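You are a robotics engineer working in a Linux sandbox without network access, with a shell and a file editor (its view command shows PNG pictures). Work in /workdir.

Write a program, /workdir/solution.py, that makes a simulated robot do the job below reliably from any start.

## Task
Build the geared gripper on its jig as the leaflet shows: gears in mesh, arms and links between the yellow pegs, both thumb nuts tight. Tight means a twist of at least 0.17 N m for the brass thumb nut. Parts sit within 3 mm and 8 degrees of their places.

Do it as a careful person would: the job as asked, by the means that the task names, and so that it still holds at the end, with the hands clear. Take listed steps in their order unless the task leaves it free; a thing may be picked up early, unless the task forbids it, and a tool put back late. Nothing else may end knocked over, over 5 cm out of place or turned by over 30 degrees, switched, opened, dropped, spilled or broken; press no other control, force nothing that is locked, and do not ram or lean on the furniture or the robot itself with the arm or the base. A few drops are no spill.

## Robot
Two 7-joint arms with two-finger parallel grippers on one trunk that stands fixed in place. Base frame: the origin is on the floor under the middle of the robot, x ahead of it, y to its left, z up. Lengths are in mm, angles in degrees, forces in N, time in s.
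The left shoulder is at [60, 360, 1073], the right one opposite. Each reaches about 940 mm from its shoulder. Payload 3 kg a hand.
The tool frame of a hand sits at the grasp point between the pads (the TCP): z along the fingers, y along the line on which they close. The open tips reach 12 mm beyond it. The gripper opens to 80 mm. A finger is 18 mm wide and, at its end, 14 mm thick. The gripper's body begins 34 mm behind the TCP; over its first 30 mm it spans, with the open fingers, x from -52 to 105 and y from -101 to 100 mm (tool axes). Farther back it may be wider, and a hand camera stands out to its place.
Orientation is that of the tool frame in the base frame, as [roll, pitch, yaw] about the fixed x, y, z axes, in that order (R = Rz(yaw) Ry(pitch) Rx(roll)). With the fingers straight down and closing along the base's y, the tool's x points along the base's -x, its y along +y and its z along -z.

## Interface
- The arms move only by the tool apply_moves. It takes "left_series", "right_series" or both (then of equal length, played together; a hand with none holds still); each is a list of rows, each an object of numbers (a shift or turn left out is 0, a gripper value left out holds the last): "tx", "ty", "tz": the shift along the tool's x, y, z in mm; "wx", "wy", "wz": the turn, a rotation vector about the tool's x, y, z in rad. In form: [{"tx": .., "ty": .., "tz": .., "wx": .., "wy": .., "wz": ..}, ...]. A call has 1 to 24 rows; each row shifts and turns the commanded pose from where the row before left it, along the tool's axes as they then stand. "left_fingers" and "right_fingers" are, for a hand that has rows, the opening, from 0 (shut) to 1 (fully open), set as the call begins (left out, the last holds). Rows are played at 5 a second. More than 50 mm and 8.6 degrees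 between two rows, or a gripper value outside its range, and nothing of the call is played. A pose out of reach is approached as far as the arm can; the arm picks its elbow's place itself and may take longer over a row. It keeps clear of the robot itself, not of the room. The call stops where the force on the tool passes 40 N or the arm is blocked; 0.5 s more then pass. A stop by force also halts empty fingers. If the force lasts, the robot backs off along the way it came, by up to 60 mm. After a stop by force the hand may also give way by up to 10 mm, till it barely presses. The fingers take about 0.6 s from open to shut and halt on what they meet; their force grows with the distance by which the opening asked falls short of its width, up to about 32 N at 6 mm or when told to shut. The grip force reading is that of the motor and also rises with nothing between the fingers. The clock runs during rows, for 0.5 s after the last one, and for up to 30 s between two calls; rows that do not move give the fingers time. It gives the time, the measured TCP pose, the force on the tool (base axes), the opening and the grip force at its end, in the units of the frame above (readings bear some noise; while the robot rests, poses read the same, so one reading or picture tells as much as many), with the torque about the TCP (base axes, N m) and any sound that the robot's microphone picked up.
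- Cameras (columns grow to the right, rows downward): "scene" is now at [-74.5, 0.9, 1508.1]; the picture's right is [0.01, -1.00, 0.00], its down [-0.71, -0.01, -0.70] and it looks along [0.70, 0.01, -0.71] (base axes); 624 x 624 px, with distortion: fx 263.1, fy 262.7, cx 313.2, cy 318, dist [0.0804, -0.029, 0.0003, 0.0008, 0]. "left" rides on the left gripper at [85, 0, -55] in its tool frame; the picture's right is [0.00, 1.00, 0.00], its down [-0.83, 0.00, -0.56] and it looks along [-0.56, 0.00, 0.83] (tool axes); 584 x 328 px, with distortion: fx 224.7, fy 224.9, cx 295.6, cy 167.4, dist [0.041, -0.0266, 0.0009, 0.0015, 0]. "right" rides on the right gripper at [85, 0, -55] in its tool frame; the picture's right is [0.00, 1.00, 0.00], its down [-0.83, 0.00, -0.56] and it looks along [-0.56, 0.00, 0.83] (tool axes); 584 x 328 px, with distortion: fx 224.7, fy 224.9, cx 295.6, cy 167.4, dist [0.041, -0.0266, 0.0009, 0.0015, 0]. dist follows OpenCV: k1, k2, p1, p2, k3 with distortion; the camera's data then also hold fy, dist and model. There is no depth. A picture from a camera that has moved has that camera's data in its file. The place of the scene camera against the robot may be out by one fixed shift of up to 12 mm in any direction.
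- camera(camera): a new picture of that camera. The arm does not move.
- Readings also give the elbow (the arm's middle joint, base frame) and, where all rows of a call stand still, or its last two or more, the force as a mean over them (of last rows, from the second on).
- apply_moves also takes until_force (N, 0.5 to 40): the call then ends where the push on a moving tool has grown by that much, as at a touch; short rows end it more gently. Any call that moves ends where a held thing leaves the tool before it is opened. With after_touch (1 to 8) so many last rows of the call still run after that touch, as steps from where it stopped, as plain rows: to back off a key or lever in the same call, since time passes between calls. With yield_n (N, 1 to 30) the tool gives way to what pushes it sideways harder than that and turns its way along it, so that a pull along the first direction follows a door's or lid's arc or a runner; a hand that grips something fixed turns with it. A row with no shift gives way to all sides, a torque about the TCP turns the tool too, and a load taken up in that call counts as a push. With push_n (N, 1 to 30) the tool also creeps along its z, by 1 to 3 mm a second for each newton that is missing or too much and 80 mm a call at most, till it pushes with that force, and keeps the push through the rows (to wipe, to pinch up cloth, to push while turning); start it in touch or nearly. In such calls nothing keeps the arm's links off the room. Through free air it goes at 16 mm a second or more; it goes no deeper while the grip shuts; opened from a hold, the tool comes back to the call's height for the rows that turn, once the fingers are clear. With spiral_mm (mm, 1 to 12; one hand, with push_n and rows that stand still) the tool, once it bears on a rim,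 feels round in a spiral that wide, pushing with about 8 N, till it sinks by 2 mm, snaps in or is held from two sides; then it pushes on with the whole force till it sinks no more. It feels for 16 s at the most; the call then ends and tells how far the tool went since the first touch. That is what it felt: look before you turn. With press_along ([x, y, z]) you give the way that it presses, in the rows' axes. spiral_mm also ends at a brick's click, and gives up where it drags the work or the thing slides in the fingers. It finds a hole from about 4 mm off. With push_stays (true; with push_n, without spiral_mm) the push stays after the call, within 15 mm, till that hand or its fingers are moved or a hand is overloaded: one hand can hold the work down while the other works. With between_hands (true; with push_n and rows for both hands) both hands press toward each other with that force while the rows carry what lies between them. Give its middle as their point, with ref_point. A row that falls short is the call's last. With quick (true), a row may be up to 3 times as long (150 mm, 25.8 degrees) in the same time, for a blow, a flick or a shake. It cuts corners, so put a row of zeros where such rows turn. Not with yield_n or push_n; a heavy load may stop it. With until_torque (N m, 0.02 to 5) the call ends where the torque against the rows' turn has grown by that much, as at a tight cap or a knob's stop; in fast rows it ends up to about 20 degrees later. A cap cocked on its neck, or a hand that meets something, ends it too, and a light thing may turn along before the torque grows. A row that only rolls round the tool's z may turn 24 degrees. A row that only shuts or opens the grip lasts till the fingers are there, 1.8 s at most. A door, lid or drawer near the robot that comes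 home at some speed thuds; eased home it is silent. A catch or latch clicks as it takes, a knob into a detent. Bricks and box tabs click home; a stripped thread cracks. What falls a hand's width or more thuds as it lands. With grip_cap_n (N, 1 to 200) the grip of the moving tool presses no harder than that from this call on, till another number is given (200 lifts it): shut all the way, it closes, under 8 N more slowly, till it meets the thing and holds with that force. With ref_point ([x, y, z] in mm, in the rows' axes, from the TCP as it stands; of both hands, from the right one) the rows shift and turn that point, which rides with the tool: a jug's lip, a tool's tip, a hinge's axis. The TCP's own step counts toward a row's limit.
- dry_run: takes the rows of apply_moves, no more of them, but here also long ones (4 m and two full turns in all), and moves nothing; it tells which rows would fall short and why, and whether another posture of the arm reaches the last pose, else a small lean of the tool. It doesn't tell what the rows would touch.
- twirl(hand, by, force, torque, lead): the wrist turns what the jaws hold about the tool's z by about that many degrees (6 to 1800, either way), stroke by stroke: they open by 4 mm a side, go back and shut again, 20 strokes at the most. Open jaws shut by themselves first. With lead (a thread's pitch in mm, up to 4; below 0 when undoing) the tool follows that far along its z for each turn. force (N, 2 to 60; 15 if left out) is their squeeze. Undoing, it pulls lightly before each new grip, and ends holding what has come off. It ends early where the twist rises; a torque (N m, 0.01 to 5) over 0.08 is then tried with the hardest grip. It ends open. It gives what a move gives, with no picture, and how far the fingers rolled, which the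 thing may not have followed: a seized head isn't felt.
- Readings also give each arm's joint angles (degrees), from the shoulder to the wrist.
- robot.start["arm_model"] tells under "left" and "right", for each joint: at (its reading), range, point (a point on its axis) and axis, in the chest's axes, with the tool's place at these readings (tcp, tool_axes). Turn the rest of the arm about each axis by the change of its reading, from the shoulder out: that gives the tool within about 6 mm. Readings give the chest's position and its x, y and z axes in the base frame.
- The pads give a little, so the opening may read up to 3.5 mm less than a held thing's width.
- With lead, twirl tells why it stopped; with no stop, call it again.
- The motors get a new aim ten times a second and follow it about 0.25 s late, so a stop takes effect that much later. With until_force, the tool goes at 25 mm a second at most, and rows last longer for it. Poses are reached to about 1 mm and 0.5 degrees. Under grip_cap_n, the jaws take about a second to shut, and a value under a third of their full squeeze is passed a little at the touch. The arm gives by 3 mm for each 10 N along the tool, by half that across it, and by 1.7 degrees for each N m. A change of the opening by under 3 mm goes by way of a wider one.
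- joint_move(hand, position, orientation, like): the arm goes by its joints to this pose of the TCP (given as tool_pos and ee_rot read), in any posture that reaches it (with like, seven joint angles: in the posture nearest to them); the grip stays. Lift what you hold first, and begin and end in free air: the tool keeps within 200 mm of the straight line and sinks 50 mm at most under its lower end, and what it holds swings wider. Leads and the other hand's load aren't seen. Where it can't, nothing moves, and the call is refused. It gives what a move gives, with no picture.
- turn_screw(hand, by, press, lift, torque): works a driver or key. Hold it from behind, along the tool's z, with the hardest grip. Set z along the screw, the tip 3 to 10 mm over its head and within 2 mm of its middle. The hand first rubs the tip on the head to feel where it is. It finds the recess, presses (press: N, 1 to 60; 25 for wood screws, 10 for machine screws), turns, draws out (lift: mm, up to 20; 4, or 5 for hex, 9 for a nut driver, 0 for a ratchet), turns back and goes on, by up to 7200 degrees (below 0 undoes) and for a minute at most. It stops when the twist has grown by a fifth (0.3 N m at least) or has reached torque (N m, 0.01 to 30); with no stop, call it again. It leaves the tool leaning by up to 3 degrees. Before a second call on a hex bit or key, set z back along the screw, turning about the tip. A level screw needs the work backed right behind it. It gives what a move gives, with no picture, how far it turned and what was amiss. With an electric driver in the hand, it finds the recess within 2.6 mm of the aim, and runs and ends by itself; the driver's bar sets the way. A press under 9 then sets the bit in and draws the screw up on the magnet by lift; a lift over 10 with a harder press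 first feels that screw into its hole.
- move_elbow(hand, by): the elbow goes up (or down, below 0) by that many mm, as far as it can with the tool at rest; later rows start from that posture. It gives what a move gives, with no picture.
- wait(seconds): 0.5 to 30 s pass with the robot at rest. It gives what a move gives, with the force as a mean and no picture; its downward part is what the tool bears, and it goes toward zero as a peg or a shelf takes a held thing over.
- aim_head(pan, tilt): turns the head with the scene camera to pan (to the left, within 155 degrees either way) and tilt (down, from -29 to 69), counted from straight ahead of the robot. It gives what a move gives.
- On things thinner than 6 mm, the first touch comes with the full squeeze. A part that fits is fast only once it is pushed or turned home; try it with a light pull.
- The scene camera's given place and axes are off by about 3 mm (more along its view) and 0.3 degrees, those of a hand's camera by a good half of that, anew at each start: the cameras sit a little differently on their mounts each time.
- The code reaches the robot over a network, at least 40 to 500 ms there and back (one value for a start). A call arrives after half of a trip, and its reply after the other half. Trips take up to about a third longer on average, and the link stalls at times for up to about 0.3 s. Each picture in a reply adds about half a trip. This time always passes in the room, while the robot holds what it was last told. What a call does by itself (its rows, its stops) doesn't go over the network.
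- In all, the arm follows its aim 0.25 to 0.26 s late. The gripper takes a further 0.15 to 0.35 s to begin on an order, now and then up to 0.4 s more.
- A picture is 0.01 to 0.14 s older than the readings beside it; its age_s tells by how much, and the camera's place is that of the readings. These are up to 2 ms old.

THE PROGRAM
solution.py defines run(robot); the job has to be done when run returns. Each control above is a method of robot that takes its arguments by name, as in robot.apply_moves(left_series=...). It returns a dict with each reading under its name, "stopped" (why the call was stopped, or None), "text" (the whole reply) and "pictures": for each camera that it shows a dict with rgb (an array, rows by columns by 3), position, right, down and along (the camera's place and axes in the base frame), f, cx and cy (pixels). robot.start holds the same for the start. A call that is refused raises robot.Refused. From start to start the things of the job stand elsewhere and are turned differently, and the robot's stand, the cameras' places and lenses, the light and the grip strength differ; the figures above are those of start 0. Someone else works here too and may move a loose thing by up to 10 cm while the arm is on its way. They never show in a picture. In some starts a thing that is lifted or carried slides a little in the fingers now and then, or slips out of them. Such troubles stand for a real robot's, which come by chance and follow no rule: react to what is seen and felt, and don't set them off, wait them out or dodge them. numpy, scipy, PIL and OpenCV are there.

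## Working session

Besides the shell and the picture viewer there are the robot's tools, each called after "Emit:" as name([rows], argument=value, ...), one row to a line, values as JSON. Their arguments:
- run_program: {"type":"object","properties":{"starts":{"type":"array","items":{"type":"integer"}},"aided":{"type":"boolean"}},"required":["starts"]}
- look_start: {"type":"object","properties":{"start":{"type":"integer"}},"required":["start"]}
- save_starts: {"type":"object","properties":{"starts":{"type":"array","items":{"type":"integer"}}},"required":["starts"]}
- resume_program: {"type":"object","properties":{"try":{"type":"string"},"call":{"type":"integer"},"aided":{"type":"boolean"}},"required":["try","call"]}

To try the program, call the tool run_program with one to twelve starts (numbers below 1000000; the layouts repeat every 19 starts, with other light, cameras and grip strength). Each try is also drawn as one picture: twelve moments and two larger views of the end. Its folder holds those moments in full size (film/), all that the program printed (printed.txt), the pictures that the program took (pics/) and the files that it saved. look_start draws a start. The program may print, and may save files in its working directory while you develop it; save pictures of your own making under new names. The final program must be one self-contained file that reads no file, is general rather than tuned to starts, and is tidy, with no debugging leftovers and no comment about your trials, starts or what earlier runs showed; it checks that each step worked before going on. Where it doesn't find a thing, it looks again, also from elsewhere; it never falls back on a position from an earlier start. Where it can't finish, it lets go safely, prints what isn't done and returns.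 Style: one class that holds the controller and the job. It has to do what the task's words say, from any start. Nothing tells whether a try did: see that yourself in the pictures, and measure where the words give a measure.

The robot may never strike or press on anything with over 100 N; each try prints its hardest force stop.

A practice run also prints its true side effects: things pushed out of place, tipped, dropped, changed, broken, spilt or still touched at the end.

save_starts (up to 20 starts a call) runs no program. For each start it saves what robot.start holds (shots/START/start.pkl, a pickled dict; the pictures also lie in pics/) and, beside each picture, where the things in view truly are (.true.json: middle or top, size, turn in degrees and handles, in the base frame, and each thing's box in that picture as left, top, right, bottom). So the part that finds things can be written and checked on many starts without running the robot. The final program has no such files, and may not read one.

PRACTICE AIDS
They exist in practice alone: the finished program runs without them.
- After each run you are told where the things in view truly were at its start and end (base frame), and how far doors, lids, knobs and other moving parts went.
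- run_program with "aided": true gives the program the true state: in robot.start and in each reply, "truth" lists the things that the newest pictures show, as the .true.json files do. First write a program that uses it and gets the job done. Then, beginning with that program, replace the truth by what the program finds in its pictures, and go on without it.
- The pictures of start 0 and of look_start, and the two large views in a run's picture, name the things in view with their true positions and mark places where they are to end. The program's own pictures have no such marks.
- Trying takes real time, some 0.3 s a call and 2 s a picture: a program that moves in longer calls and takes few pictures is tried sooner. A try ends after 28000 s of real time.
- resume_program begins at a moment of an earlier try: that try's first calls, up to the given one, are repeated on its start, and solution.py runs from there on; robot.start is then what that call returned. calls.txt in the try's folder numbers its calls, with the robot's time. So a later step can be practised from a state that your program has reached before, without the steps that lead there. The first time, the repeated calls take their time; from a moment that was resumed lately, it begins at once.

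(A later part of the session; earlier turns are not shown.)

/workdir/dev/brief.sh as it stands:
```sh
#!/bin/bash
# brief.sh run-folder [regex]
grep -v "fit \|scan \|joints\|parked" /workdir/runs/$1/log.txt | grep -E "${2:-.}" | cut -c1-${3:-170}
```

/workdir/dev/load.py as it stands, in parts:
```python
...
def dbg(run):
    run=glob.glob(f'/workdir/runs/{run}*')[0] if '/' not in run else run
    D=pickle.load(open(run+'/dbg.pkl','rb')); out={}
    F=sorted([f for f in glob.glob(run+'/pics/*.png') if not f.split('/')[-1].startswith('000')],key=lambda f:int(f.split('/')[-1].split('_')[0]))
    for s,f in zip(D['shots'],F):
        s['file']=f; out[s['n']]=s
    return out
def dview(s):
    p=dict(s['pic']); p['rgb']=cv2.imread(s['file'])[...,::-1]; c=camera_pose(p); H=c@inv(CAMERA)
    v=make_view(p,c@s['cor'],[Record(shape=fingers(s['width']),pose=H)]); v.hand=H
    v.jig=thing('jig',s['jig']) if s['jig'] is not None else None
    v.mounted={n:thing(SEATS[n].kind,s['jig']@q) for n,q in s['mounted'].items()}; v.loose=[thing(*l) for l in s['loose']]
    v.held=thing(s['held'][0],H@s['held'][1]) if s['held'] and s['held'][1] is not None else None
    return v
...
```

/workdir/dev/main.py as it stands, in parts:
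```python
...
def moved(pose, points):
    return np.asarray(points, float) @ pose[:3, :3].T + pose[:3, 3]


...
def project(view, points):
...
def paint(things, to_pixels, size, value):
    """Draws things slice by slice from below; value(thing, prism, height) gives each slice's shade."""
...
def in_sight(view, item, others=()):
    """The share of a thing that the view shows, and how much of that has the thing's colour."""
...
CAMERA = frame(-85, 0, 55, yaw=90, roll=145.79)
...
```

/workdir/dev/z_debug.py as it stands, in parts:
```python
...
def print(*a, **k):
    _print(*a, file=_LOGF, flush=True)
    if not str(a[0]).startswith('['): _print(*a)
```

```bash
cd /workdir; dev/brief.sh 017_start9 'plan .*link|met some|reply|held|over|left jaw|verified' 200 | sed -n '/plan left link/,/verified left jaw/p' | cut -c1-200 | head -60; echo; dev/brief.sh 017_start12 'reply|held|over|hold|not go|verified' 200 | sed -n '/held pinion/,/verified pinion/p' | head -40
```

```text
[ 266.7 #172] plan left link link right grasp [44.0, 0.0, 14.5, 0.0, 0.0, 0.0] at [655.67, -75.61, 754.24, -17.3, 0.0, 0.0] cost 2.0 open 25.4 direct
[ 270.0 #175] plan left link link right grasp [44.0, 0.0, 14.5, 0.0, 0.0, 0.0] at [656.08, -75.69, 754.24, -17.2, 0.0, 0.0] cost 1.0 open 25.4 direct
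[ 278.7 #182] held link 11.8 [-44.49, -0.03, -15.37, 0.0, -0.28, -0.1] ref [-44.38, -0.03, -15.95, 0.0, -1.06, -0.1]
[ 287.3 #190] over left link err [-0.55 -0.39] lift 2.0 open 21.4
[ 287.3 #191]    reply TOUCH [] [700.8, 76.7, 786.4] F [0.7, 1.3, -0.6] T [-0.01, -0.01, -0.01]
[ 291.7 #193]    reply TOUCH [] [700.7, 76.6, 787.4] F [1.2, 0.7, -0.3] T [0.03, -0.02, -0.01]
[ 305.4 #200] verified left link [0.7, -0.64, -0.0, 0.85, 0.0, 0.0]
[ 305.4 #200] plan right link link right grasp [41.0, 0.0, 14.5, 0.0, 0.0, 0.0] at [738.74, -48.11, 754.24, 2.6, 0.0, 0.0] cost 8.0 open 17.4 direct
[ 307.8 #202] plan right link link right grasp [41.0, 0.0, 14.5, 0.0, 0.0, 0.0] at [738.94, -47.93, 754.24, 2.68, 0.0, 0.0] cost 7.0 open 17.4 direct
[ 315.0 #207]    reply TOUCH [] [739.1, -48.4, 762.3] F [-0.3, -0.7, 1.3] T [0.0, -0.01, 0.0]
the fingers met something beside the link
[ 319.5 #211] plan right link link right grasp [41.0, 0.0, 14.5, 0.0, 0.0, 0.0] at [738.69, -47.93, 754.24, 2.53, 0.0, 0.0] cost 7.0 open 17.4 direct
[ 321.6 #213] plan right link link right grasp [41.0, 0.0, 14.5, 0.0, 0.0, 0.0] at [738.74, -47.97, 754.24, 2.59, 0.0, 0.0] cost 7.0 open 17.4 direct
[ 328.7 #218]    reply TOUCH [] [740.3, -47.9, 762.1] F [-0.5, 0.1, 0.1] T [0.03, 0.0, -0.01]
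the fingers met something beside the link
[ 333.3 #222] plan right link link right grasp [44.0, 0.0, 14.5, 0.0, 0.0, 0.0] at [741.45, -47.76, 754.24, 2.72, 0.0, 0.0] cost 8.0 open 17.4 direct
[ 335.7 #224] plan right link link right grasp [22.0, 0.0, 14.5, 0.0, 0.0, 0.0] at [719.7, -48.55, 754.24, 2.6, 0.0, 0.0] cost 7.2 open 17.4 VIA TABLE
[ 349.0 #231] held link 12.1 [-21.7, 0.17, -14.04, -0.01, -0.39, -0.21] ref [-21.66, 0.17, -14.08, -0.01, -0.74, -0.21]
[ 362.0 #239] plan right link link right grasp [44.0, 0.0, 14.5, 0.0, 0.0, 0.0] at [530.19, 69.94, 754.24, 89.79, 0.0, 0.0] cost 1.2 open 25.4 direct
[ 363.9 #241] plan right link link right grasp [44.0, 0.0, 14.5, 0.0, 0.0, 0.0] at [530.22, 70.14, 754.24, 89.57, 0.0, 0.0] cost 1.0 open 25.4 direct
[ 373.8 #248] held link 12.1 [-43.83, 0.43, -13.34, -0.41, -0.04, 0.0] ref [-43.84, 0.43, -13.47, -0.41, 0.1, 0.0]
[ 384.5 #256] over right link err [-0.    0.17] lift 1.3 open 21.4
[ 389.9 #258]    reply TOUCH [] [701.6, 4.8, 777.1] F [0.6, -0.9, -0.5] T [0.0, 0.0, 0.04]
[ 399.8 #264] verified right link [0.49, 0.01, 0.0, 0.85, 0.0, 0.0]
[ 399.8 #264] plan left jaw left jaw right grasp [72.0, -27.7, 23.47, 90.0, 0.0, 0.0] at [680.15, -182.74, 763.18, -20.01, 0.0, -5.0] cost 3.5 open 35.05 VIA TABLE
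[ 403.7 #267] plan left jaw left jaw right grasp [72.0, -27.7, 23.47, 90.0, 0.0, 0.0] at [679.76, -182.78, 763.18, -20.42, 0.0, -5.0] cost 2.5 open 35.05 VIA TABLE
[ 414.7 #274] held left jaw 21.8 [27.13, 72.0, -23.66, -90.0, 0.0, -0.06] ref [26.11, 72.0, -26.39, -90.0, 0.0, -3.6]
[ 429.2 #282] plan left jaw left jaw right grasp [16.88, -5.5, 14.5, -18.05, 0.0, 0.0] at [541.16, -6.71, 754.24, -47.95, 0.0, 0.0] cost 1.0 open 27.2 direct
[ 434.7 #285] plan left jaw left jaw right grasp [16.88, -5.5, 14.5, -18.05, 0.0, 0.0] at [540.64, -4.82, 754.24, -47.79, 0.0, 0.0] cost 0.0 open 27.2 direct
[ 444.5 #292] held left jaw 13.2 [-17.1, 0.37, -14.29, 17.49, 0.18, 0.07] ref [-17.05, 0.37, -14.45, 17.49, -0.2, -0.05]
[ 453.2 #300] over left jaw err [1.31 0.06] lift 0.0 open 27.2
[ 458.6 #302]    reply TOUCH [] [684.9, 82.1, 782.2] F [-0.8, -0.6, -0.1] T [-0.02, -0.01, -0.02]
[ 461.4 #304]    reply TOUCH [] [685.7, 81.8, 782.3] F [-0.3, -1.6, -0.5] T [-0.04, 0.0, 0.01]
[ 465.1 #306]    reply TOUCH [] [685.6, 81.4, 782.7] F [-2.0, -1.6, -0.1] T [0.02, -0.03, -0.04]
[ 467.6 #308]    reply TOUCH [] [685.2, 82.0, 782.5] F [-0.9, -0.1, 0.3] T [0.03, 0.02, -0.03]
[ 470.2 #310]    reply TOUCH [] [685.8, 81.8, 781.8] F [-0.4, -0.4, 1.0] T [0.01, -0.01, 0.02]
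[ 473.8 #312]    reply TOUCH [] [684.7, 82.8, 782.4] F [-0.9, -1.0, -0.1] T [-0.01, 0.0, -0.05]
[ 476.5 #314]    reply TOUCH [] [685.5, 81.7, 782.3] F [0.1, 1.1, 0.0] T [-0.02, -0.05, -0.02]
[ 479.1 #316]    reply TOUCH [] [685.1, 82.3, 782.2] F [-0.9, -0.6, 0.0] T [-0.04, 0.0, -0.01]
[ 482.1 #318]    reply TOUCH [] [685.4, 81.8, 782.8] F [-0.8, -1.4, -0.3] T [0.02, -0.02, 0.0]
[ 484.5 #320]    reply TOUCH [] [685.0, 82.2, 782.5] F [-0.3, -0.4, 0.6] T [-0.03, -0.01, 0.01]
[ 487.4 #322]    reply TOUCH [] [685.7, 81.5, 782.7] F [-0.6, 0.2, -0.2] T [0.0, -0.02, -0.01]
[ 490.4 #324]    reply TOUCH [] [684.8, 82.6, 782.0] F [-1.3, -0.2, 0.8] T [-0.01, -0.03, -0.02]
[ 493.9 #326]    reply TOUCH [] [685.5, 81.4, 782.6] F [0.1, 0.3, 0.8] T [-0.01, -0.05, -0.03]
[ 496.8 #328]    reply TOUCH [] [685.3, 82.1, 782.0] F [-0.9, -0.8, 0.6] T [-0.03, 0.01, -0.04]
[ 499.7 #330]    reply TOUCH [] [684.7, 81.9, 781.8] F [-0.2, 0.4, 2.2] T [-0.02, -0.08, -0.03]
the left jaw does not go down
[ 510.7 #337]    reply TOUCH [] [541.6, -6.2, 756.3] F [-0.5, 0.6, 1.3] T [-0.05, -0.05, 0.0]
[ 516.4 #341] plan left jaw left jaw right grasp [16.88, -5.5, 14.5, -18.05, 0.0, 0.0] at [541.54, -6.23, 754.24, -47.16, 0.0, 0.0] cost 0.0 open 27.2 direct
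[ 518.2 #343] plan left jaw left jaw right grasp [16.88, -5.5, 14.5, -18.05, 0.0, 0.0] at [541.58, -6.28, 754.24, -47.2, 0.0, 0.0] cost 0.0 open 27.2 direct
[ 528.3 #350] held left jaw 13.7 [-18.62, 0.34, -14.01, 17.66, -0.03, -0.06] ref [-18.56, 0.34, -14.16, 17.66, -0.51, -0.21]
[ 536.9 #358] over left jaw err [-0.2  -1.22] lift 0.0 open 27.2
[ 547.1 #364] verified left jaw [0.76, -0.04, 0.0, 0.56, 0.0, 0.0]

[ 266.3 #159] held pinion 10.8 [-0.15, 0.03, -25.23, -22.5, -0.26, 0.17] ref [1.27, 0.03, -25.11, -22.58, -4.63, 1.99]
[ 275.0 #165] hold SLID [-1.47, 0.03, -24.52, -22.55, 3.81, -1.51] [([600.0, -31.0, 801.0], -179.0, 0)]
[ 280.4 #170] over pinion err [-0.04  0.65] lift 0.0 open 19.1
[ 280.4 #171]    reply TOUCH [] [598.0, -30.3, 797.3] F [0.2, 0.0, 0.5] T [-0.01, -0.05, 0.0]
[ 283.5 #173]    reply TOUCH [] [598.8, -30.0, 797.4] F [-0.1, 0.3, 1.2] T [-0.02, 0.03, 0.02]
[ 286.1 #175]    reply TOUCH [] [599.4, -30.0, 797.4] F [-0.1, -0.2, 0.6] T [0.01, -0.03, -0.05]
[ 288.9 #177]    reply TOUCH [] [598.5, -29.4, 797.2] F [0.5, 0.5, -0.3] T [0.0, 0.0, 0.03]
[ 291.8 #179]    reply TOUCH [] [598.5, -30.2, 797.2] F [0.1, -1.1, -0.2] T [0.03, 0.03, 0.03]
[ 294.6 #181]    reply TOUCH [] [598.3, -29.3, 797.4] F [0.2, -0.5, 0.6] T [-0.03, -0.03, 0.02]
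[ 297.4 #183]    reply TOUCH [] [598.2, -30.5, 797.2] F [0.2, 0.0, 0.8] T [-0.01, -0.01, 0.02]
[ 300.9 #185]    reply TOUCH [] [598.8, -29.5, 797.4] F [0.9, -0.4, 0.6] T [-0.03, 0.01, -0.02]
[ 303.6 #187]    reply TOUCH [] [599.6, -29.1, 797.5] F [-0.1, 0.5, 1.4] T [0.02, -0.03, -0.01]
[ 307.2 #189]    reply TOUCH [] [597.5, -30.0, 796.6] F [0.4, -0.8, 0.3] T [-0.02, 0.02, -0.04]
[ 310.2 #191]    reply TOUCH [] [599.2, -30.5, 797.4] F [-0.2, -0.1, 0.4] T [0.02, -0.03, -0.02]
[ 313.3 #193]    reply TOUCH [] [597.2, -28.6, 797.1] F [0.4, -0.6, -0.1] T [0.0, -0.01, 0.01]
[ 316.7 #195]    reply TOUCH [] [597.6, -31.0, 796.9] F [-0.1, 0.2, 1.2] T [0.01, 0.01, 0.03]
[ 320.1 #197]    reply TOUCH [] [599.1, -29.1, 797.2] F [0.6, -0.3, 0.4] T [0.02, -0.01, 0.0]
[ 322.7 #199]    reply TOUCH [] [597.2, -30.2, 796.4] F [-0.5, -0.3, -0.1] T [0.0, 0.01, -0.02]
the pinion does not go down
[ 333.8 #206]    reply TOUCH [] [630.3, -100.0, 766.2] F [-0.6, 0.3, -0.1] T [0.02, 0.01, 0.02]
[ 352.1 #220] held pinion 10.5 [0.05, -0.03, -24.61, -22.5, -0.35, -0.19] ref [-0.29, -0.03, -24.46, -22.5, 0.72, -0.64]
[ 355.8 #223] hold same [0.05, -0.03, -24.61, -22.5, -0.35, -0.19] [([598.0, -30.0, 801.0], -180.0, 0)]
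[ 361.2 #228] over pinion err [0.45 0.14] lift 0.0 open 19.1
[ 372.9 #234] verified pinion [-0.28, 0.16, 0.0, 0.98, 0.0, 0.0]
```

```bash
cd /workdir/dev; python - <<'E'
from load import *
S=dbg('017_start5'); v=dview(S[405])
x0,y0,x1,y1=330,200,520,328; sc=6
im=cv2.resize(np.clip(v.rgb[y0:y1,x0:x1]*1.5,0,255).astype(np.uint8),None,fx=sc,fy=sc,interpolation=cv2.INTER_CUBIC)
v.pose=v.hand@CAMERA@S[405]['cor']
f=lambda p:np.round(((p-[x0,y0]+.5)*sc-.5)).astype(np.int32)
for side in (1,-1):
  for xx,col in ((-9,(255,255,0)),(9,(0,255,255))):
    for t in (0,14,20):
        P=np.array([[xx,side*(40+t),z] for z in range(-12,25,4)],float)
        for e in f(project(v,moved(v.hand,P))): cv2.circle(im,tuple(map(int,e)),3,col,-1)
cv2.imwrite('/tmp/r.png',im[::-1,::-1,::-1])
for r in (7,9,13,4):
    S=dbg(f'017_start{r}'); prev=None; out=[]
    for k,s in S.items():
        if any('nut' in n for n in s['mounted']):
            out.append((s['hand'][0],*s['jig'][:2,3].round(1)))
    print(r,' '.join(f'{h}{x:.1f},{y:.1f}' for h,x,y in out))
E
cd ..; dev/brief.sh 017_start7 'turn|over .*nut' 120 | head -24; grep -h "verified" runs/017*/log.txt | awk '{$1="";$2="";print}' | grep -E "link|arm" | cut -c1-80
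```

```text
7 l681.2,-10.9 l680.4,-10.6 l679.5,-10.6 l679.5,-10.0 l679.1,-10.0 l677.7,-9.5 l676.5,-9.0 l675.9,-8.7 l675.6,-8.4 l675.6,-8.4 l675.6,-8.4 l675.6,-8.4 l675.6,-8.4 l675.9,-8.1 l675.4,-8.1 l675.4,-8.1 l675.1,-7.9 l675.4,-7.9 l675.3,-7.9 l675.2,-7.8 l674.5,-7.8
9 l631.6,40.4 l631.8,40.8 l631.8,40.8 l630.9,41.1 l630.4,41.4 l629.7,41.8 l629.1,42.1 l628.9,42.2 l628.2,42.7 l628.2,42.7 l628.2,42.7 l627.6,42.9 l627.8,43.1 l627.7,42.9 l627.6,43.1 l627.3,43.3 l627.2,43.2 l626.9,43.6 l626.7,43.4
13 l682.3,-60.1 l681.9,-60.0 l681.7,-60.2 l681.4,-60.3 l681.6,-60.5 l681.6,-60.3 l681.6,-60.3 l681.7,-60.5 l681.9,-60.6 l681.9,-60.6 l681.9,-60.6 l681.9,-60.4 l681.8,-60.6 l681.9,-60.3 l681.5,-60.3 l681.6,-60.5 l681.9,-60.4 l682.0,-60.4 l682.0,-60.5
4 l730.8,89.6 l730.6,89.9 l730.6,90.2 l730.6,90.3 l730.1,90.4 l729.4,90.6 l728.8,90.2 l728.6,90.5 l728.6,91.0 l728.6,91.0 l728.6,91.0 l728.6,91.0 l728.6,91.0 l728.6,91.0 l728.6,91.0 l727.9,90.7 l727.5,91.3 l728.0,91.3 l727.6,91.2 l727.1,91.2 l727.0,91.4 l726.8,91.3 l727.0,91.9
[ 629.7 #337] over front nut err [-0.4  -0.92] lift 6.2 open 31.0
[ 644.5 #341] turn 0.72 z 798.9 F [-1.3 -1.4  0.7] T [ 0.05 -0.04 -0.01]
[ 664.5 #349] turn 1.45 z 794.2 F [0.5 2.4 0.8] T [-0.24  0.08 -0.03]
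[ 684.5 #357] turn 2.17 z 794.4 F [ 7.1 -1.3  0.7] T [ 0.04 -0.01 -0.02]
[ 704.5 #365] turn 2.89 z 793.9 F [-0.9 -0.3 -0.7] T [-0.03  0.04  0.01]
[ 724.4 #373] turn 3.61 z 793.3 F [ 3.1  0.3 -0.4] T [0.01 0.   0.02]
[ 744.1 #381] turn 4.34 z 793.5 F [ 4.  -1.6  0.2] T [-0.03  0.01 -0.04]
[ 764.9 #389] turn 5.06 z 793.8 F [ 6.8 -0.8 -0.2] T [-0.02  0.01 -0.01]
[ 785.2 #397] turn 5.78 z 793.1 F [ 7.6 -2.1 -1.3] T [0.01 0.   0.01]
[ 798.5 #404] turn 6.00 z 794.0 F [ 0.   0.2 -0.7] T [ 0.01 -0.01 -0.09]
[ 799.5 #405] turn 6.01 z 794.0 F [ 0.6 -0.5 -0.3] T [0.03 0.01 0.07]
[ 800.6 #406] turn 6.02 z 794.0 F [ 0.2 -0.8  0.6] T [-0.02  0.01  0.09]
[ 801.6 #407] turn 6.03 z 794.0 F [-0.7  0.   0.2] T [-0.05  0.01  0.15]
[ 802.6 #408] turn 6.04 z 794.0 F [ 1.1 -0.1  0.1] T [ 0.01 -0.01  0.17]
[ 803.7 #409] turn 6.05 z 794.0 F [-0.1 -0.2 -0.3] T [ 0.05 -0.03  0.04]
[ 804.7 #410] turn 6.06 z 794.0 F [ 1.3  0.5 -0.3] T [-0.05  0.03  0.17]
[ 805.8 #411] turn 6.07 z 794.1 F [0.4 0.1 0.3] T [0.03 0.01 0.16]
[ 806.9 #412] turn 6.08 z 794.1 F [ 1.2  1.7 -0.2] T [0.04 0.02 0.2 ]
[ 808.0 #413] turn 6.08 z 794.1 F [2.1 2.1 0.3] T [-0.03  0.04  0.3 ]
front nut: tight with 0.30 N m after 6.1 turns
[ 866.4 #446] over rear nut err [0.53 0.23] lift 6.2 open 31.0
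[ 881.0 #450] turn 0.72 z 799.2 F [-0.3  0.3 -0.7] T [-0.01  0.02 -0.03]
[ 901.6 #458] turn 1.44 z 796.7 F [0.5 0.4 0.8] T [0.01 0.01 0.  ]
[ 922.3 #466] turn 2.17 z 797.0 F [ 4.1 -0.2  0.2] T [ 0.01  0.04 -0.03]
  #87] verified left gear arm [-0.2, 0.24, 0.0, 0.2, 0.0, 0.0]
  #114] verified right gear arm [0.24, -0.11, 0.0, -0.28, 0.0, 0.0]
  #258] verified left link [0.12, -0.56, 0.0, -0.6, 0.0, 0.0]
  #282] verified right link [-0.09, -0.38, 0.0, -0.31, 0.0, 0.0]
  #85] verified left gear arm [0.05, 0.09, 0.0, 0.04, 0.0, 0.0]
  #122] verified right gear arm [0.17, -0.11, 0.0, 1.03, 0.0, 0.0]
  #198] verified left link [0.27, 0.42, 0.0, 0.86, 0.0, 0.0]
  #222] verified right link [-0.13, 0.37, 0.0, 0.58, 0.0, 0.0]
  #88] verified left gear arm [0.17, 0.26, 0.0, 0.17, 0.0, 0.0]
  #129] verified right gear arm [0.04, -0.53, 0.0, 0.12, 0.0, 0.0]
  #184] verified left link [0.52, -0.19, 0.0, 0.33, 0.0, 0.0]
  #226] verified right link [0.36, 0.25, 0.0, 0.08, 0.0, 0.0]
  #85] verified left gear arm [-0.15, -0.13, 0.0, 0.01, 0.0, 0.0]
  #129] verified right gear arm [-0.2, -0.29, 0.0, -0.25, 0.0, 0.0]
  #182] verified left link [-0.18, -0.71, 0.0, -0.42, 0.0, 0.0]
  #205] verified right link [0.75, -0.11, 0.0, -0.0, 0.0, 0.0]
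  #86] verified left gear arm [0.15, -0.01, -0.0, -0.03, 0.0, 0.0]
  #113] verified right gear arm [0.22, 0.2, 0.0, 0.26, 0.0, 0.0]
  #167] verified left link [0.04, -0.65, -0.0, 0.66, 0.0, 0.0]
  #194] verified right link [0.51, -0.25, -0.0, 0.61, 0.0, 0.0]
  #87] verified left gear arm [0.49, -0.05, 0.0, 0.13, 0.0, 0.0]
  #124] verified right gear arm [0.15, 0.09, -0.0, 0.39, 0.0, 0.0]
  #200] verified left link [0.7, -0.64, -0.0, 0.85, 0.0, 0.0]
  #264] verified right link [0.49, 0.01, 0.0, 0.85, 0.0, 0.0]
```

View /tmp/r.png

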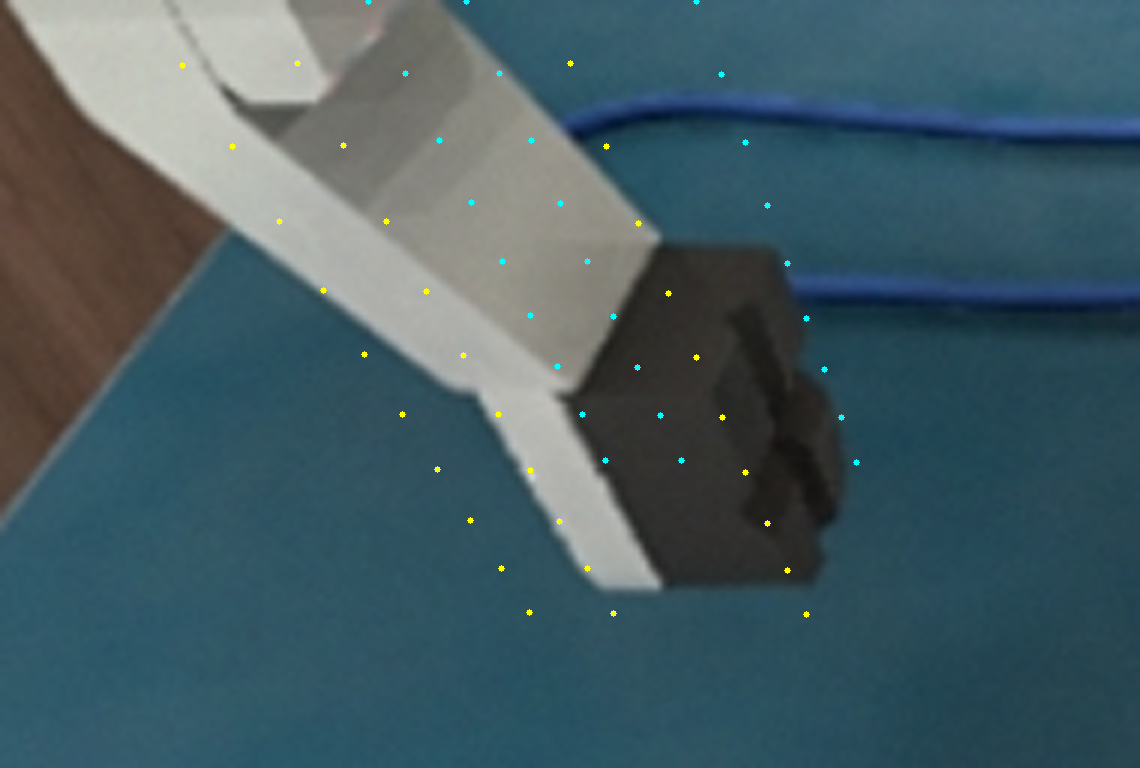

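```bash
cd /workdir; for r in 017_start4 017_start9 015_start2; do echo == $r; grep -B5 -A4 "slipped" runs/$r/log.txt | grep -v "fit " | cut -c1-230; done; cd dev; python - <<'E'
from load import *
for r,nm,a,b in (('017_start4','right jaw',280,296),('017_start9','cover plate',410,425)):
    S=dbg(r)
    for k in S:
        if a<k<b: print(r,k,[(t['centre'],t['yaw'],t['tilt']) for t in S[k]['truth'] if t['name']==nm])
E
```

```text
== 017_start4
[ 493.7 #281] plan right jaw right jaw right grasp [72.0, 24.59, 23.14, -90.0, 15.0, 0.0] at [774.69, -146.58, 762.9, 51.55, 15.0, 0.0] cost 3.8 open 33.8 VIA TABLE
[ 505.1 #288] held right jaw 21.6 [29.76, -72.22, -15.57, 90.1, 0.32, -14.89] ref [29.82, -72.22, -15.51, 90.1, 0.32, -15.39]
[ 505.1 #288] put down
the right jaw slipped out of the fingers
[ 506.9 #289] RECOVER
[ 506.9 #289] release [773.86, -146.62, 817.24, 51.7, 14.9, 0.3] F [-0.5 -0.5 -0.5] w 0.1
[ 510.9 #293] scan right cover(800,205,2) nut(804,285,-1) link(899,210,-90) right jaw*(797,-180,170)
[ 510.9 #293] plan right jaw right jaw right grasp [72.0, 21.7, 23.39, -90.0, 30.0, 0.0] at [761.47, -181.89, 763.15, 79.7, 30.0, 0.0] cost 8.5 open 33.8 VIA TABLE
== 017_start9
[ 623.3 #411] plan cover cover left grasp [-22.0, 0.0, 14.5, 0.0, 0.0, 0.0] at [689.58, 155.71, 754.24, 5.73, 0.0, 0.0] cost 5.0 open 65.2 direct
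[ 632.7 #418] held cover 57.9 [23.02, -0.06, -14.76, 0.01, -0.06, -0.04] ref [23.04, -0.06, -14.77, 0.01, -0.27, -0.04]
[ 632.7 #419]    reply stopped in row 3 (left hand): the held thing left the tool; the commanded pose is now the measured one [] [687.5, 156.9, 814.0] F [-0.7, -0.2, -0.4] T [-0.01, 0.01, 0.01]
the cover slipped out of the fingers
[ 635.4 #419] RECOVER
[ 635.4 #419] release [687.96, 157.35, 813.54, 5.6, -0.1, -0.0] F [-0.7 -0.2 -0.4] w 0.0
[ 638.9 #423] scan left nut(707,272,3) nut(749,323,4) cover*(664,158,-6) link(805,133,90)
[ 638.9 #423] plan cover cover left grasp [-10.0, 0.0, 14.5, 0.0, 0.0, 0.0] at [654.56, 158.86, 754.24, -6.24, 0.0, 0.0] cost 1.7 open 67.2 direct
== 015_start2
[ 437.9 #249] held right jaw 12.0 [-71.75, -27.35, -22.48, -0.59, -0.03, 0.22] ref [-71.68, -27.35, -22.39, -0.59, 0.5, 0.22]
[ 437.9 #249] put down
[ 440.3 #251]    reply stopped in row 7 (right hand): the held thing left the tool; the commanded pose is now the measured one [] [632.2, -46.6, 815.9] F [-0.3, 0.8, 0.8] T [-0.07, -0.04, 0.01]
right jaw: the right jaw slipped out of the fingers
[ 442.4 #251] RECOVER
[ 442.4 #251] release [631.67, -46.77, 815.85, 22.3, 0.1, -0.2] F [-0.3  0.8  0.8] w 0.0
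[ 446.4 #255] scan right cover(700,171,0) nut(751,275,-2) nut(706,241,3) right jaw*(632,-183,7)
[ 446.4 #255] plan right jaw right jaw right grasp [72.0, 27.7, 23.0, 0.0, 0.0, 0.0] at [664.33, -164.97, 762.72, 6.97, 0.0, 0.0] cost 21.0 open 25.0 VIA TABLE
017_start4 281 [([809.0, -158.0, 751.0], 52.0, 0)]
017_start4 288 [([809.0, -158.0, 751.0], 52.0, 0)]
017_start4 293 [([797.0, -179.0, 751.0], 80.0, 0)]
017_start9 411 [([710.0, 157.0, 744.0], -84.0, 0)]
017_start9 418 [([710.0, 157.0, 744.0], -84.0, 0)]
017_start9 423 [([663.0, 157.0, 744.0], -96.0, 0)]
```

```bash
cd /workdir/dev; python - <<'E'
from load import *
for r in ('017_start4','017_start5','017_start7','017_start9','017_start12','017_start13'):
    S=dbg(r); acc={}
    for k,s in list(S.items()):
        if 'pinion' in s['mounted'] and 'cover' not in s['mounted'] and not s['held']:
            v=dview(s); T=[v.jig,*v.mounted.values()]
            if in_sight(v,v.jig)[0]<0.7: continue
            names=['grey','black','white','red','green','steel','finger','pink','yellow']
            L=paint(T+v.occluders,lambda p:project(v,p),v.rgb.shape[:2],lambda i,s,h:names.index(s.colour)+1)
            log=np.log(cv2.GaussianBlur(v.rgb,(0,0),.8)+1); sh=log[...,1]-np.median(log[...,1][v.masks['table']])
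            for n in ('grey','black','white'):
                m=cv2.erode((L==names.index(n)+1).astype(np.uint8),np.ones((3,3)))>0
                if m.sum()>50: acc.setdefault(n,[]).append([*np.percentile(sh[m],[5,25,50,75,95]),v.masks['neutral'][m].mean()])
    print(r,{n:np.median(a,0).round(2).tolist() for n,a in acc.items()})
E
```

```text
017_start4 {'grey': [-0.64, -0.27, -0.02, 0.12, 0.29, 0.95], 'black': [-2.32, -1.21, -0.88, -0.62, -0.31, 0.8], 'white': [-0.41, 0.12, 0.64, 0.92, 0.98, 0.97]}
017_start5 {'grey': [-0.6, -0.25, -0.01, 0.11, 0.27, 0.96], 'black': [-1.77, -1.16, -0.8, -0.5, -0.3, 0.75], 'white': [-0.3, 0.22, 0.54, 0.67, 0.74, 0.94]}
017_start7 {'grey': [-0.54, -0.17, 0.0, 0.11, 0.23, 0.93], 'black': [-1.99, -1.11, -0.78, -0.61, -0.38, 0.83], 'white': [-0.2, 0.22, 0.62, 0.86, 0.93, 0.99]}
017_start9 {'grey': [-0.44, -0.11, 0.04, 0.16, 0.26, 0.95], 'black': [-2.18, -1.19, -0.87, -0.66, -0.41, 0.76], 'white': [-0.29, 0.1, 0.62, 0.84, 0.92, 0.97]}
017_start12 {'grey': [-0.62, -0.23, 0.05, 0.13, 0.36, 0.97], 'black': [-2.21, -1.13, -0.7, -0.41, -0.2, 0.78], 'white': [-0.25, 0.26, 0.68, 0.87, 0.95, 0.99]}
017_start13 {'grey': [-0.58, -0.22, -0.04, 0.05, 0.19, 0.97], 'black': [-1.88, -1.25, -0.91, -0.55, -0.29, 0.73], 'white': [-0.73, -0.17, 0.42, 0.64, 0.73, 0.93]}
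```

```bash
cd /workdir && wc -l src/*.py dev/*.py && cat src/a_shapes.py
```

```text
   212 src/a_shapes.py
   304 src/b_vision.py
   272 src/c_space.py
   644 src/d_job.py
    13 dev/b1.py
    50 dev/ba1.py
    32 dev/ba2.py
    19 dev/ba3.py
    20 dev/ba4.py
    30 dev/ba5.py
    57 dev/base.py
    29 dev/col.py
    12 dev/crop.py
     9 dev/d1.py
    14 dev/d2.py
    14 dev/d3.py
     7 dev/d4.py
    17 dev/e1.py
    91 dev/geo.py
     8 dev/j1.py
    80 dev/load.py
    13 dev/m1.py
  1432 dev/main.py
     8 dev/p1.py
    50 dev/pl.py
    17 dev/pl2.py
     5 dev/s1.py
    13 dev/show.py
     8 dev/t1.py
     9 dev/t2.py
    26 dev/v1.py
    13 dev/v2.py
    34 dev/v3.py
    14 dev/v4.py
    26 dev/v5.py
    12 dev/v6.py
    75 dev/z_debug.py
  3689 total
"""Builds the geared gripper on its jig.

Lengths are in mm and angles in degrees; a pose is a 4x4 matrix.  A hand's pose has its
origin at the TCP, x away from the hand camera, y along the closing line and z up the fingers.
"""
from functools import lru_cache
from itertools import groupby, product
from types import SimpleNamespace as Record

import cv2
import numpy as np
from numpy.linalg import inv, norm
from scipy import ndimage
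from scipy.spatial.transform import Rotation

# ---------------------------------------------------------------- geometry


def frame(x=0.0, y=0.0, z=0.0, yaw=0.0, pitch=0.0, roll=0.0):
    pose = np.eye(4)
    pose[:3, :3] = Rotation.from_euler("xyz", [roll, pitch, yaw], degrees=True).as_matrix()
    pose[:3, 3] = x, y, z
    return pose


def moved(pose, points):
    return np.asarray(points, float) @ pose[:3, :3].T + pose[:3, 3]


def raised(pose, by):
    return frame(z=by) @ pose


def heading(pose):
    return np.degrees(np.arctan2(pose[1, 0], pose[0, 0]))


def lean(pose):
    return np.degrees(np.arccos(np.clip(pose[2, 2], -1, 1)))


def wrap(angle, period=360.0):
    return (angle + period / 2) % period - period / 2


def near(pose, other, distance, angle):
    turn = np.degrees(np.arccos(np.clip((np.sum(pose[:3, :3] * other[:3, :3]) - 1) / 2, -1, 1)))
    return norm(pose[:3, 3] - other[:3, 3]) < distance and turn < angle


def between(start, end, share):
    step = inv(start) @ end
    step[:3, :3] = Rotation.from_rotvec(share * Rotation.from_matrix(step[:3, :3]).as_rotvec()).as_matrix()
    step[:3, 3] *= share
    return start @ step


def polar(radius, angle):
    angle = np.radians(angle)
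    return np.stack([radius * np.cos(angle), radius * np.sin(angle)], -1)


def at_height(points, z):
    return np.concatenate([points, np.zeros(points.shape[:-1] + (1,)) + np.asarray(z)[..., None]], -1)


def solve(errors, values, spread, tolerance):
    """Robust least squares; spread tells how far from zero each value is likely to be."""
    for _ in range(2):
        rest = errors(values)
        slopes = np.stack([(errors(values + nudge) - rest) / 0.01 for nudge in 0.01 * np.eye(len(values))], 1)
        step, prior = np.zeros(len(values)), np.asarray(spread, float) ** -2
        for _ in range(6):
            weighted = slopes.T / (1 + ((rest + slopes @ step) / tolerance) ** 2)
            step = -np.linalg.solve(weighted @ slopes + np.diag(prior), weighted @ rest + prior * values)
        values = values + step
    return values


# ---------------------------------------------------------------- shapes: each is a list of prisms


def disc(x, y, radius, corners=24):
    return polar(radius, np.arange(corners) * 360 / corners) + (x, y)


def box(x0, x1, y0, y1):
    (x0, x1), (y0, y1) = sorted((x0, x1)), sorted((y0, y1))
    return np.array([(x0, y0), (x1, y0), (x1, y1), (x0, y1)], float)


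def hull(*outlines):
    return cv2.convexHull(np.vstack(outlines).astype(np.float32))[:, 0].astype(float)


def bar(start, end, radius):
    return hull(disc(*start, radius), disc(*end, radius))


def cog(flank, angles):
    """Outline of a gear; flank lists (radius, half width) of a tooth from root to tip."""
    tooth = np.array([(r, -w) for r, w in flank] + list(flank[::-1]))
    return np.vstack([moved(frame(yaw=a), at_height(tooth, 0))[:, :2] for a in angles])


def prism(colour, outline, low, high, holes=()):
    """A prism, with points and outward normals spread along its outline and its holes."""
    rings = [outline] + [disc(*hole)[::-1] for hole in holes]
    points, normals, inner = [], [], []
    for number, ring in enumerate(rings):
        for a, b in zip(ring, np.roll(ring, -1, 0)):
            count = max(1, round(norm(b - a) / 2))
            points += [a + (b - a) * (k + 0.5) / count for k in range(count)]
            normals += [np.array([b[1] - a[1], a[0] - b[0], 0]) / norm(b - a)] * count
            inner += [number > 0] * count
    levels = np.linspace(low, high, int(np.ceil((high - low) / 2)) + 1)
    return Record(colour=colour, outline=outline, low=low, high=high,
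                  slices=np.array([at_height(np.vstack(rings), z) for z in levels]),
                  ends=np.cumsum([0] + [len(ring) for ring in rings]),
                  points=np.array(points), normals=np.array(normals), inner=np.array(inner))


def joined(*solids):
    """Prisms as one shape, without the edge points where one runs into another."""
    for solid in solids:
        probes = solid.points + 0.5 * solid.normals[:, :2]
        covers = [other.outline.astype(np.float32) for other in solids
                  if other is not solid and other.low < solid.high <= other.high]
        keep = [all(cv2.pointPolygonTest(cover, tuple(probe), False) < 0 for cover in covers) for probe in probes]
        solid.points, solid.normals, solid.inner = solid.points[keep], solid.normals[keep], solid.inner[keep]
    return list(solids)


def pin(x, y, low, high, radius=2.6, colour="steel"):
    return prism(colour, disc(x, y, radius, 10), low, high)


ARM, ARM_ANGLE, JAW_SPAN, JAW_SLANT = 44.6, 37.5, (33.75, -11), 18.05
GEAR_PIN, LINK_PIN, PINION_PIN = (0, 20), (33.75, 9), (-33.3, -20)
STUDS = (20.8, 0), (-32.8, 14)
PEGS = (67.8, 23.6), (56.6, 38.1), (34.0, 34.7), (22.6, 49.1)
JIG_HEIGHT, COVER_SEAT, THICKNESS = 17.8, 8.3, 8.0


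def both_sides(places):
    return [(x, side * y) for x, y in places for side in (1, -1)]


def jaw_shape(side):
    return joined(prism("green", bar((0, 0), (33.75, -11 * side), 7.6), 0, 8, [(0, 0, 3.2), (33.75, -11 * side, 3.2)]),
                  prism("green", bar((44, -15 * side), (70, -25.1 * side), 6.3), 0, 8),
                  prism("green", box(61.1, 82.9, -21.2 * side, -28.2 * side), 0, 22),
                  prism("pink", box(61.1, 82.9, -28.2 * side, -34.2 * side), 0, 22))


SHAPES = {
    "jig": [prism("grey", box(-55, 125, -65, 65), -JIG_HEIGHT, -0.1),
            prism("red", hull(*[disc(-42, y, 8) for y in (26, -26)], *[disc(34, y, 12) for y in (22, -22)]), 0, 0),
            pin(*PINION_PIN, 0, 14)]
    + [pin(x, y, 0, 18.3) for x, y in both_sides([GEAR_PIN, LINK_PIN])]
    + [pin(x, y, 0, 25.5, 3.0) for x, y in STUDS]
    + [pin(x, y, 0, 4.5, 1.6, "yellow") for x, y in both_sides(PEGS)]
    + [pin(x, y, 0, 8, 4.0, "grey") for x, y in both_sides([(110, 22)])],
    "gear arm": joined(
        prism("green", np.vstack([cog([(15.5, 2.67), (19.5, 2.37), (22.9, 1.45)], 7.5 + 30 * np.arange(1, 11)),
                                  polar(15.7, [-34, -20, 0])]), 0, 8, [(0, 0, 3.05)]),
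        prism("green", bar((12, 0), (ARM, 0), 6.6), 0, 8), pin(ARM, 0, 8, 20)),
    "link": [prism("white", bar((0, 0), (ARM, 0), 6.7), 0, 8, [(0, 0, 3.0)]), pin(ARM, 0, 8, 20)],
    "pinion": [prism("black", cog([(8.8, 2.3), (13.0, 2.3), (16.2, 1.2)], 22.5 + 45 * np.arange(8)), 0, 8),
               prism("black", disc(0, 0, 6.0, 8), 8, 26)],
    "left jaw": jaw_shape(1),
    "right jaw": jaw_shape(-1),
    "cover": [prism("pink", box(-44.8, 43.1, -29.6, 29.6), 0, 8,
                    [(x, y, 3.4) for x, y in both_sides([GEAR_PIN, LINK_PIN]) + list(STUDS)]
                    + [(*PINION_PIN, 6.85)])],
    "nut": [prism("brass", disc(0, 0, 12.5), 4.5, 15, [(0, 0, 3.0)]), pin(0, 0, 0, 4.5, 6.0, "collar")],
}
PARTS = [kind for kind in SHAPES if kind != "jig"]
SYMMETRY = {"pinion": 45, "nut": 15}
# Poses that look much like the true one from afar.
LOOKALIKES = {"link": [frame(ARM, yaw=180)], "cover": [frame(-1.7, yaw=180)], "pinion": [frame(yaw=15), frame(yaw=30)]}
# A finger in three steps from its tip: thickness, lower and upper end.
FINGER = (14, -12, 10), (20, 10, 19), (26, 19, 34)


def fingers(opening):
    return [prism("finger", box(-9, 9, side * opening / 2, side * (opening / 2 + thickness)), low, high)
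            for side in (1, -1) for thickness, low, high in FINGER]


def thing(kind, pose):
    return Record(kind=kind, shape=SHAPES[kind], pose=pose, fresh=False)


def carried(things, pose):
    """The things, moved as one body that brings the first of them to the pose."""
    return [thing(item.kind, pose @ inv(things[0].pose) @ item.pose) for item in things]


def corners(item):
    return moved(item.pose, np.vstack([solid.slices[0] for solid in item.shape]))


def middle(item):
    outline = np.vstack([solid.outline for solid in item.shape])
    return moved(item.pose, [*(outline.min(0) + outline.max(0)) / 2, THICKNESS / 2])


def footprint(kind):
    return sum(cv2.contourArea(solid.outline.astype(np.float32)) for solid in SHAPES[kind])
```

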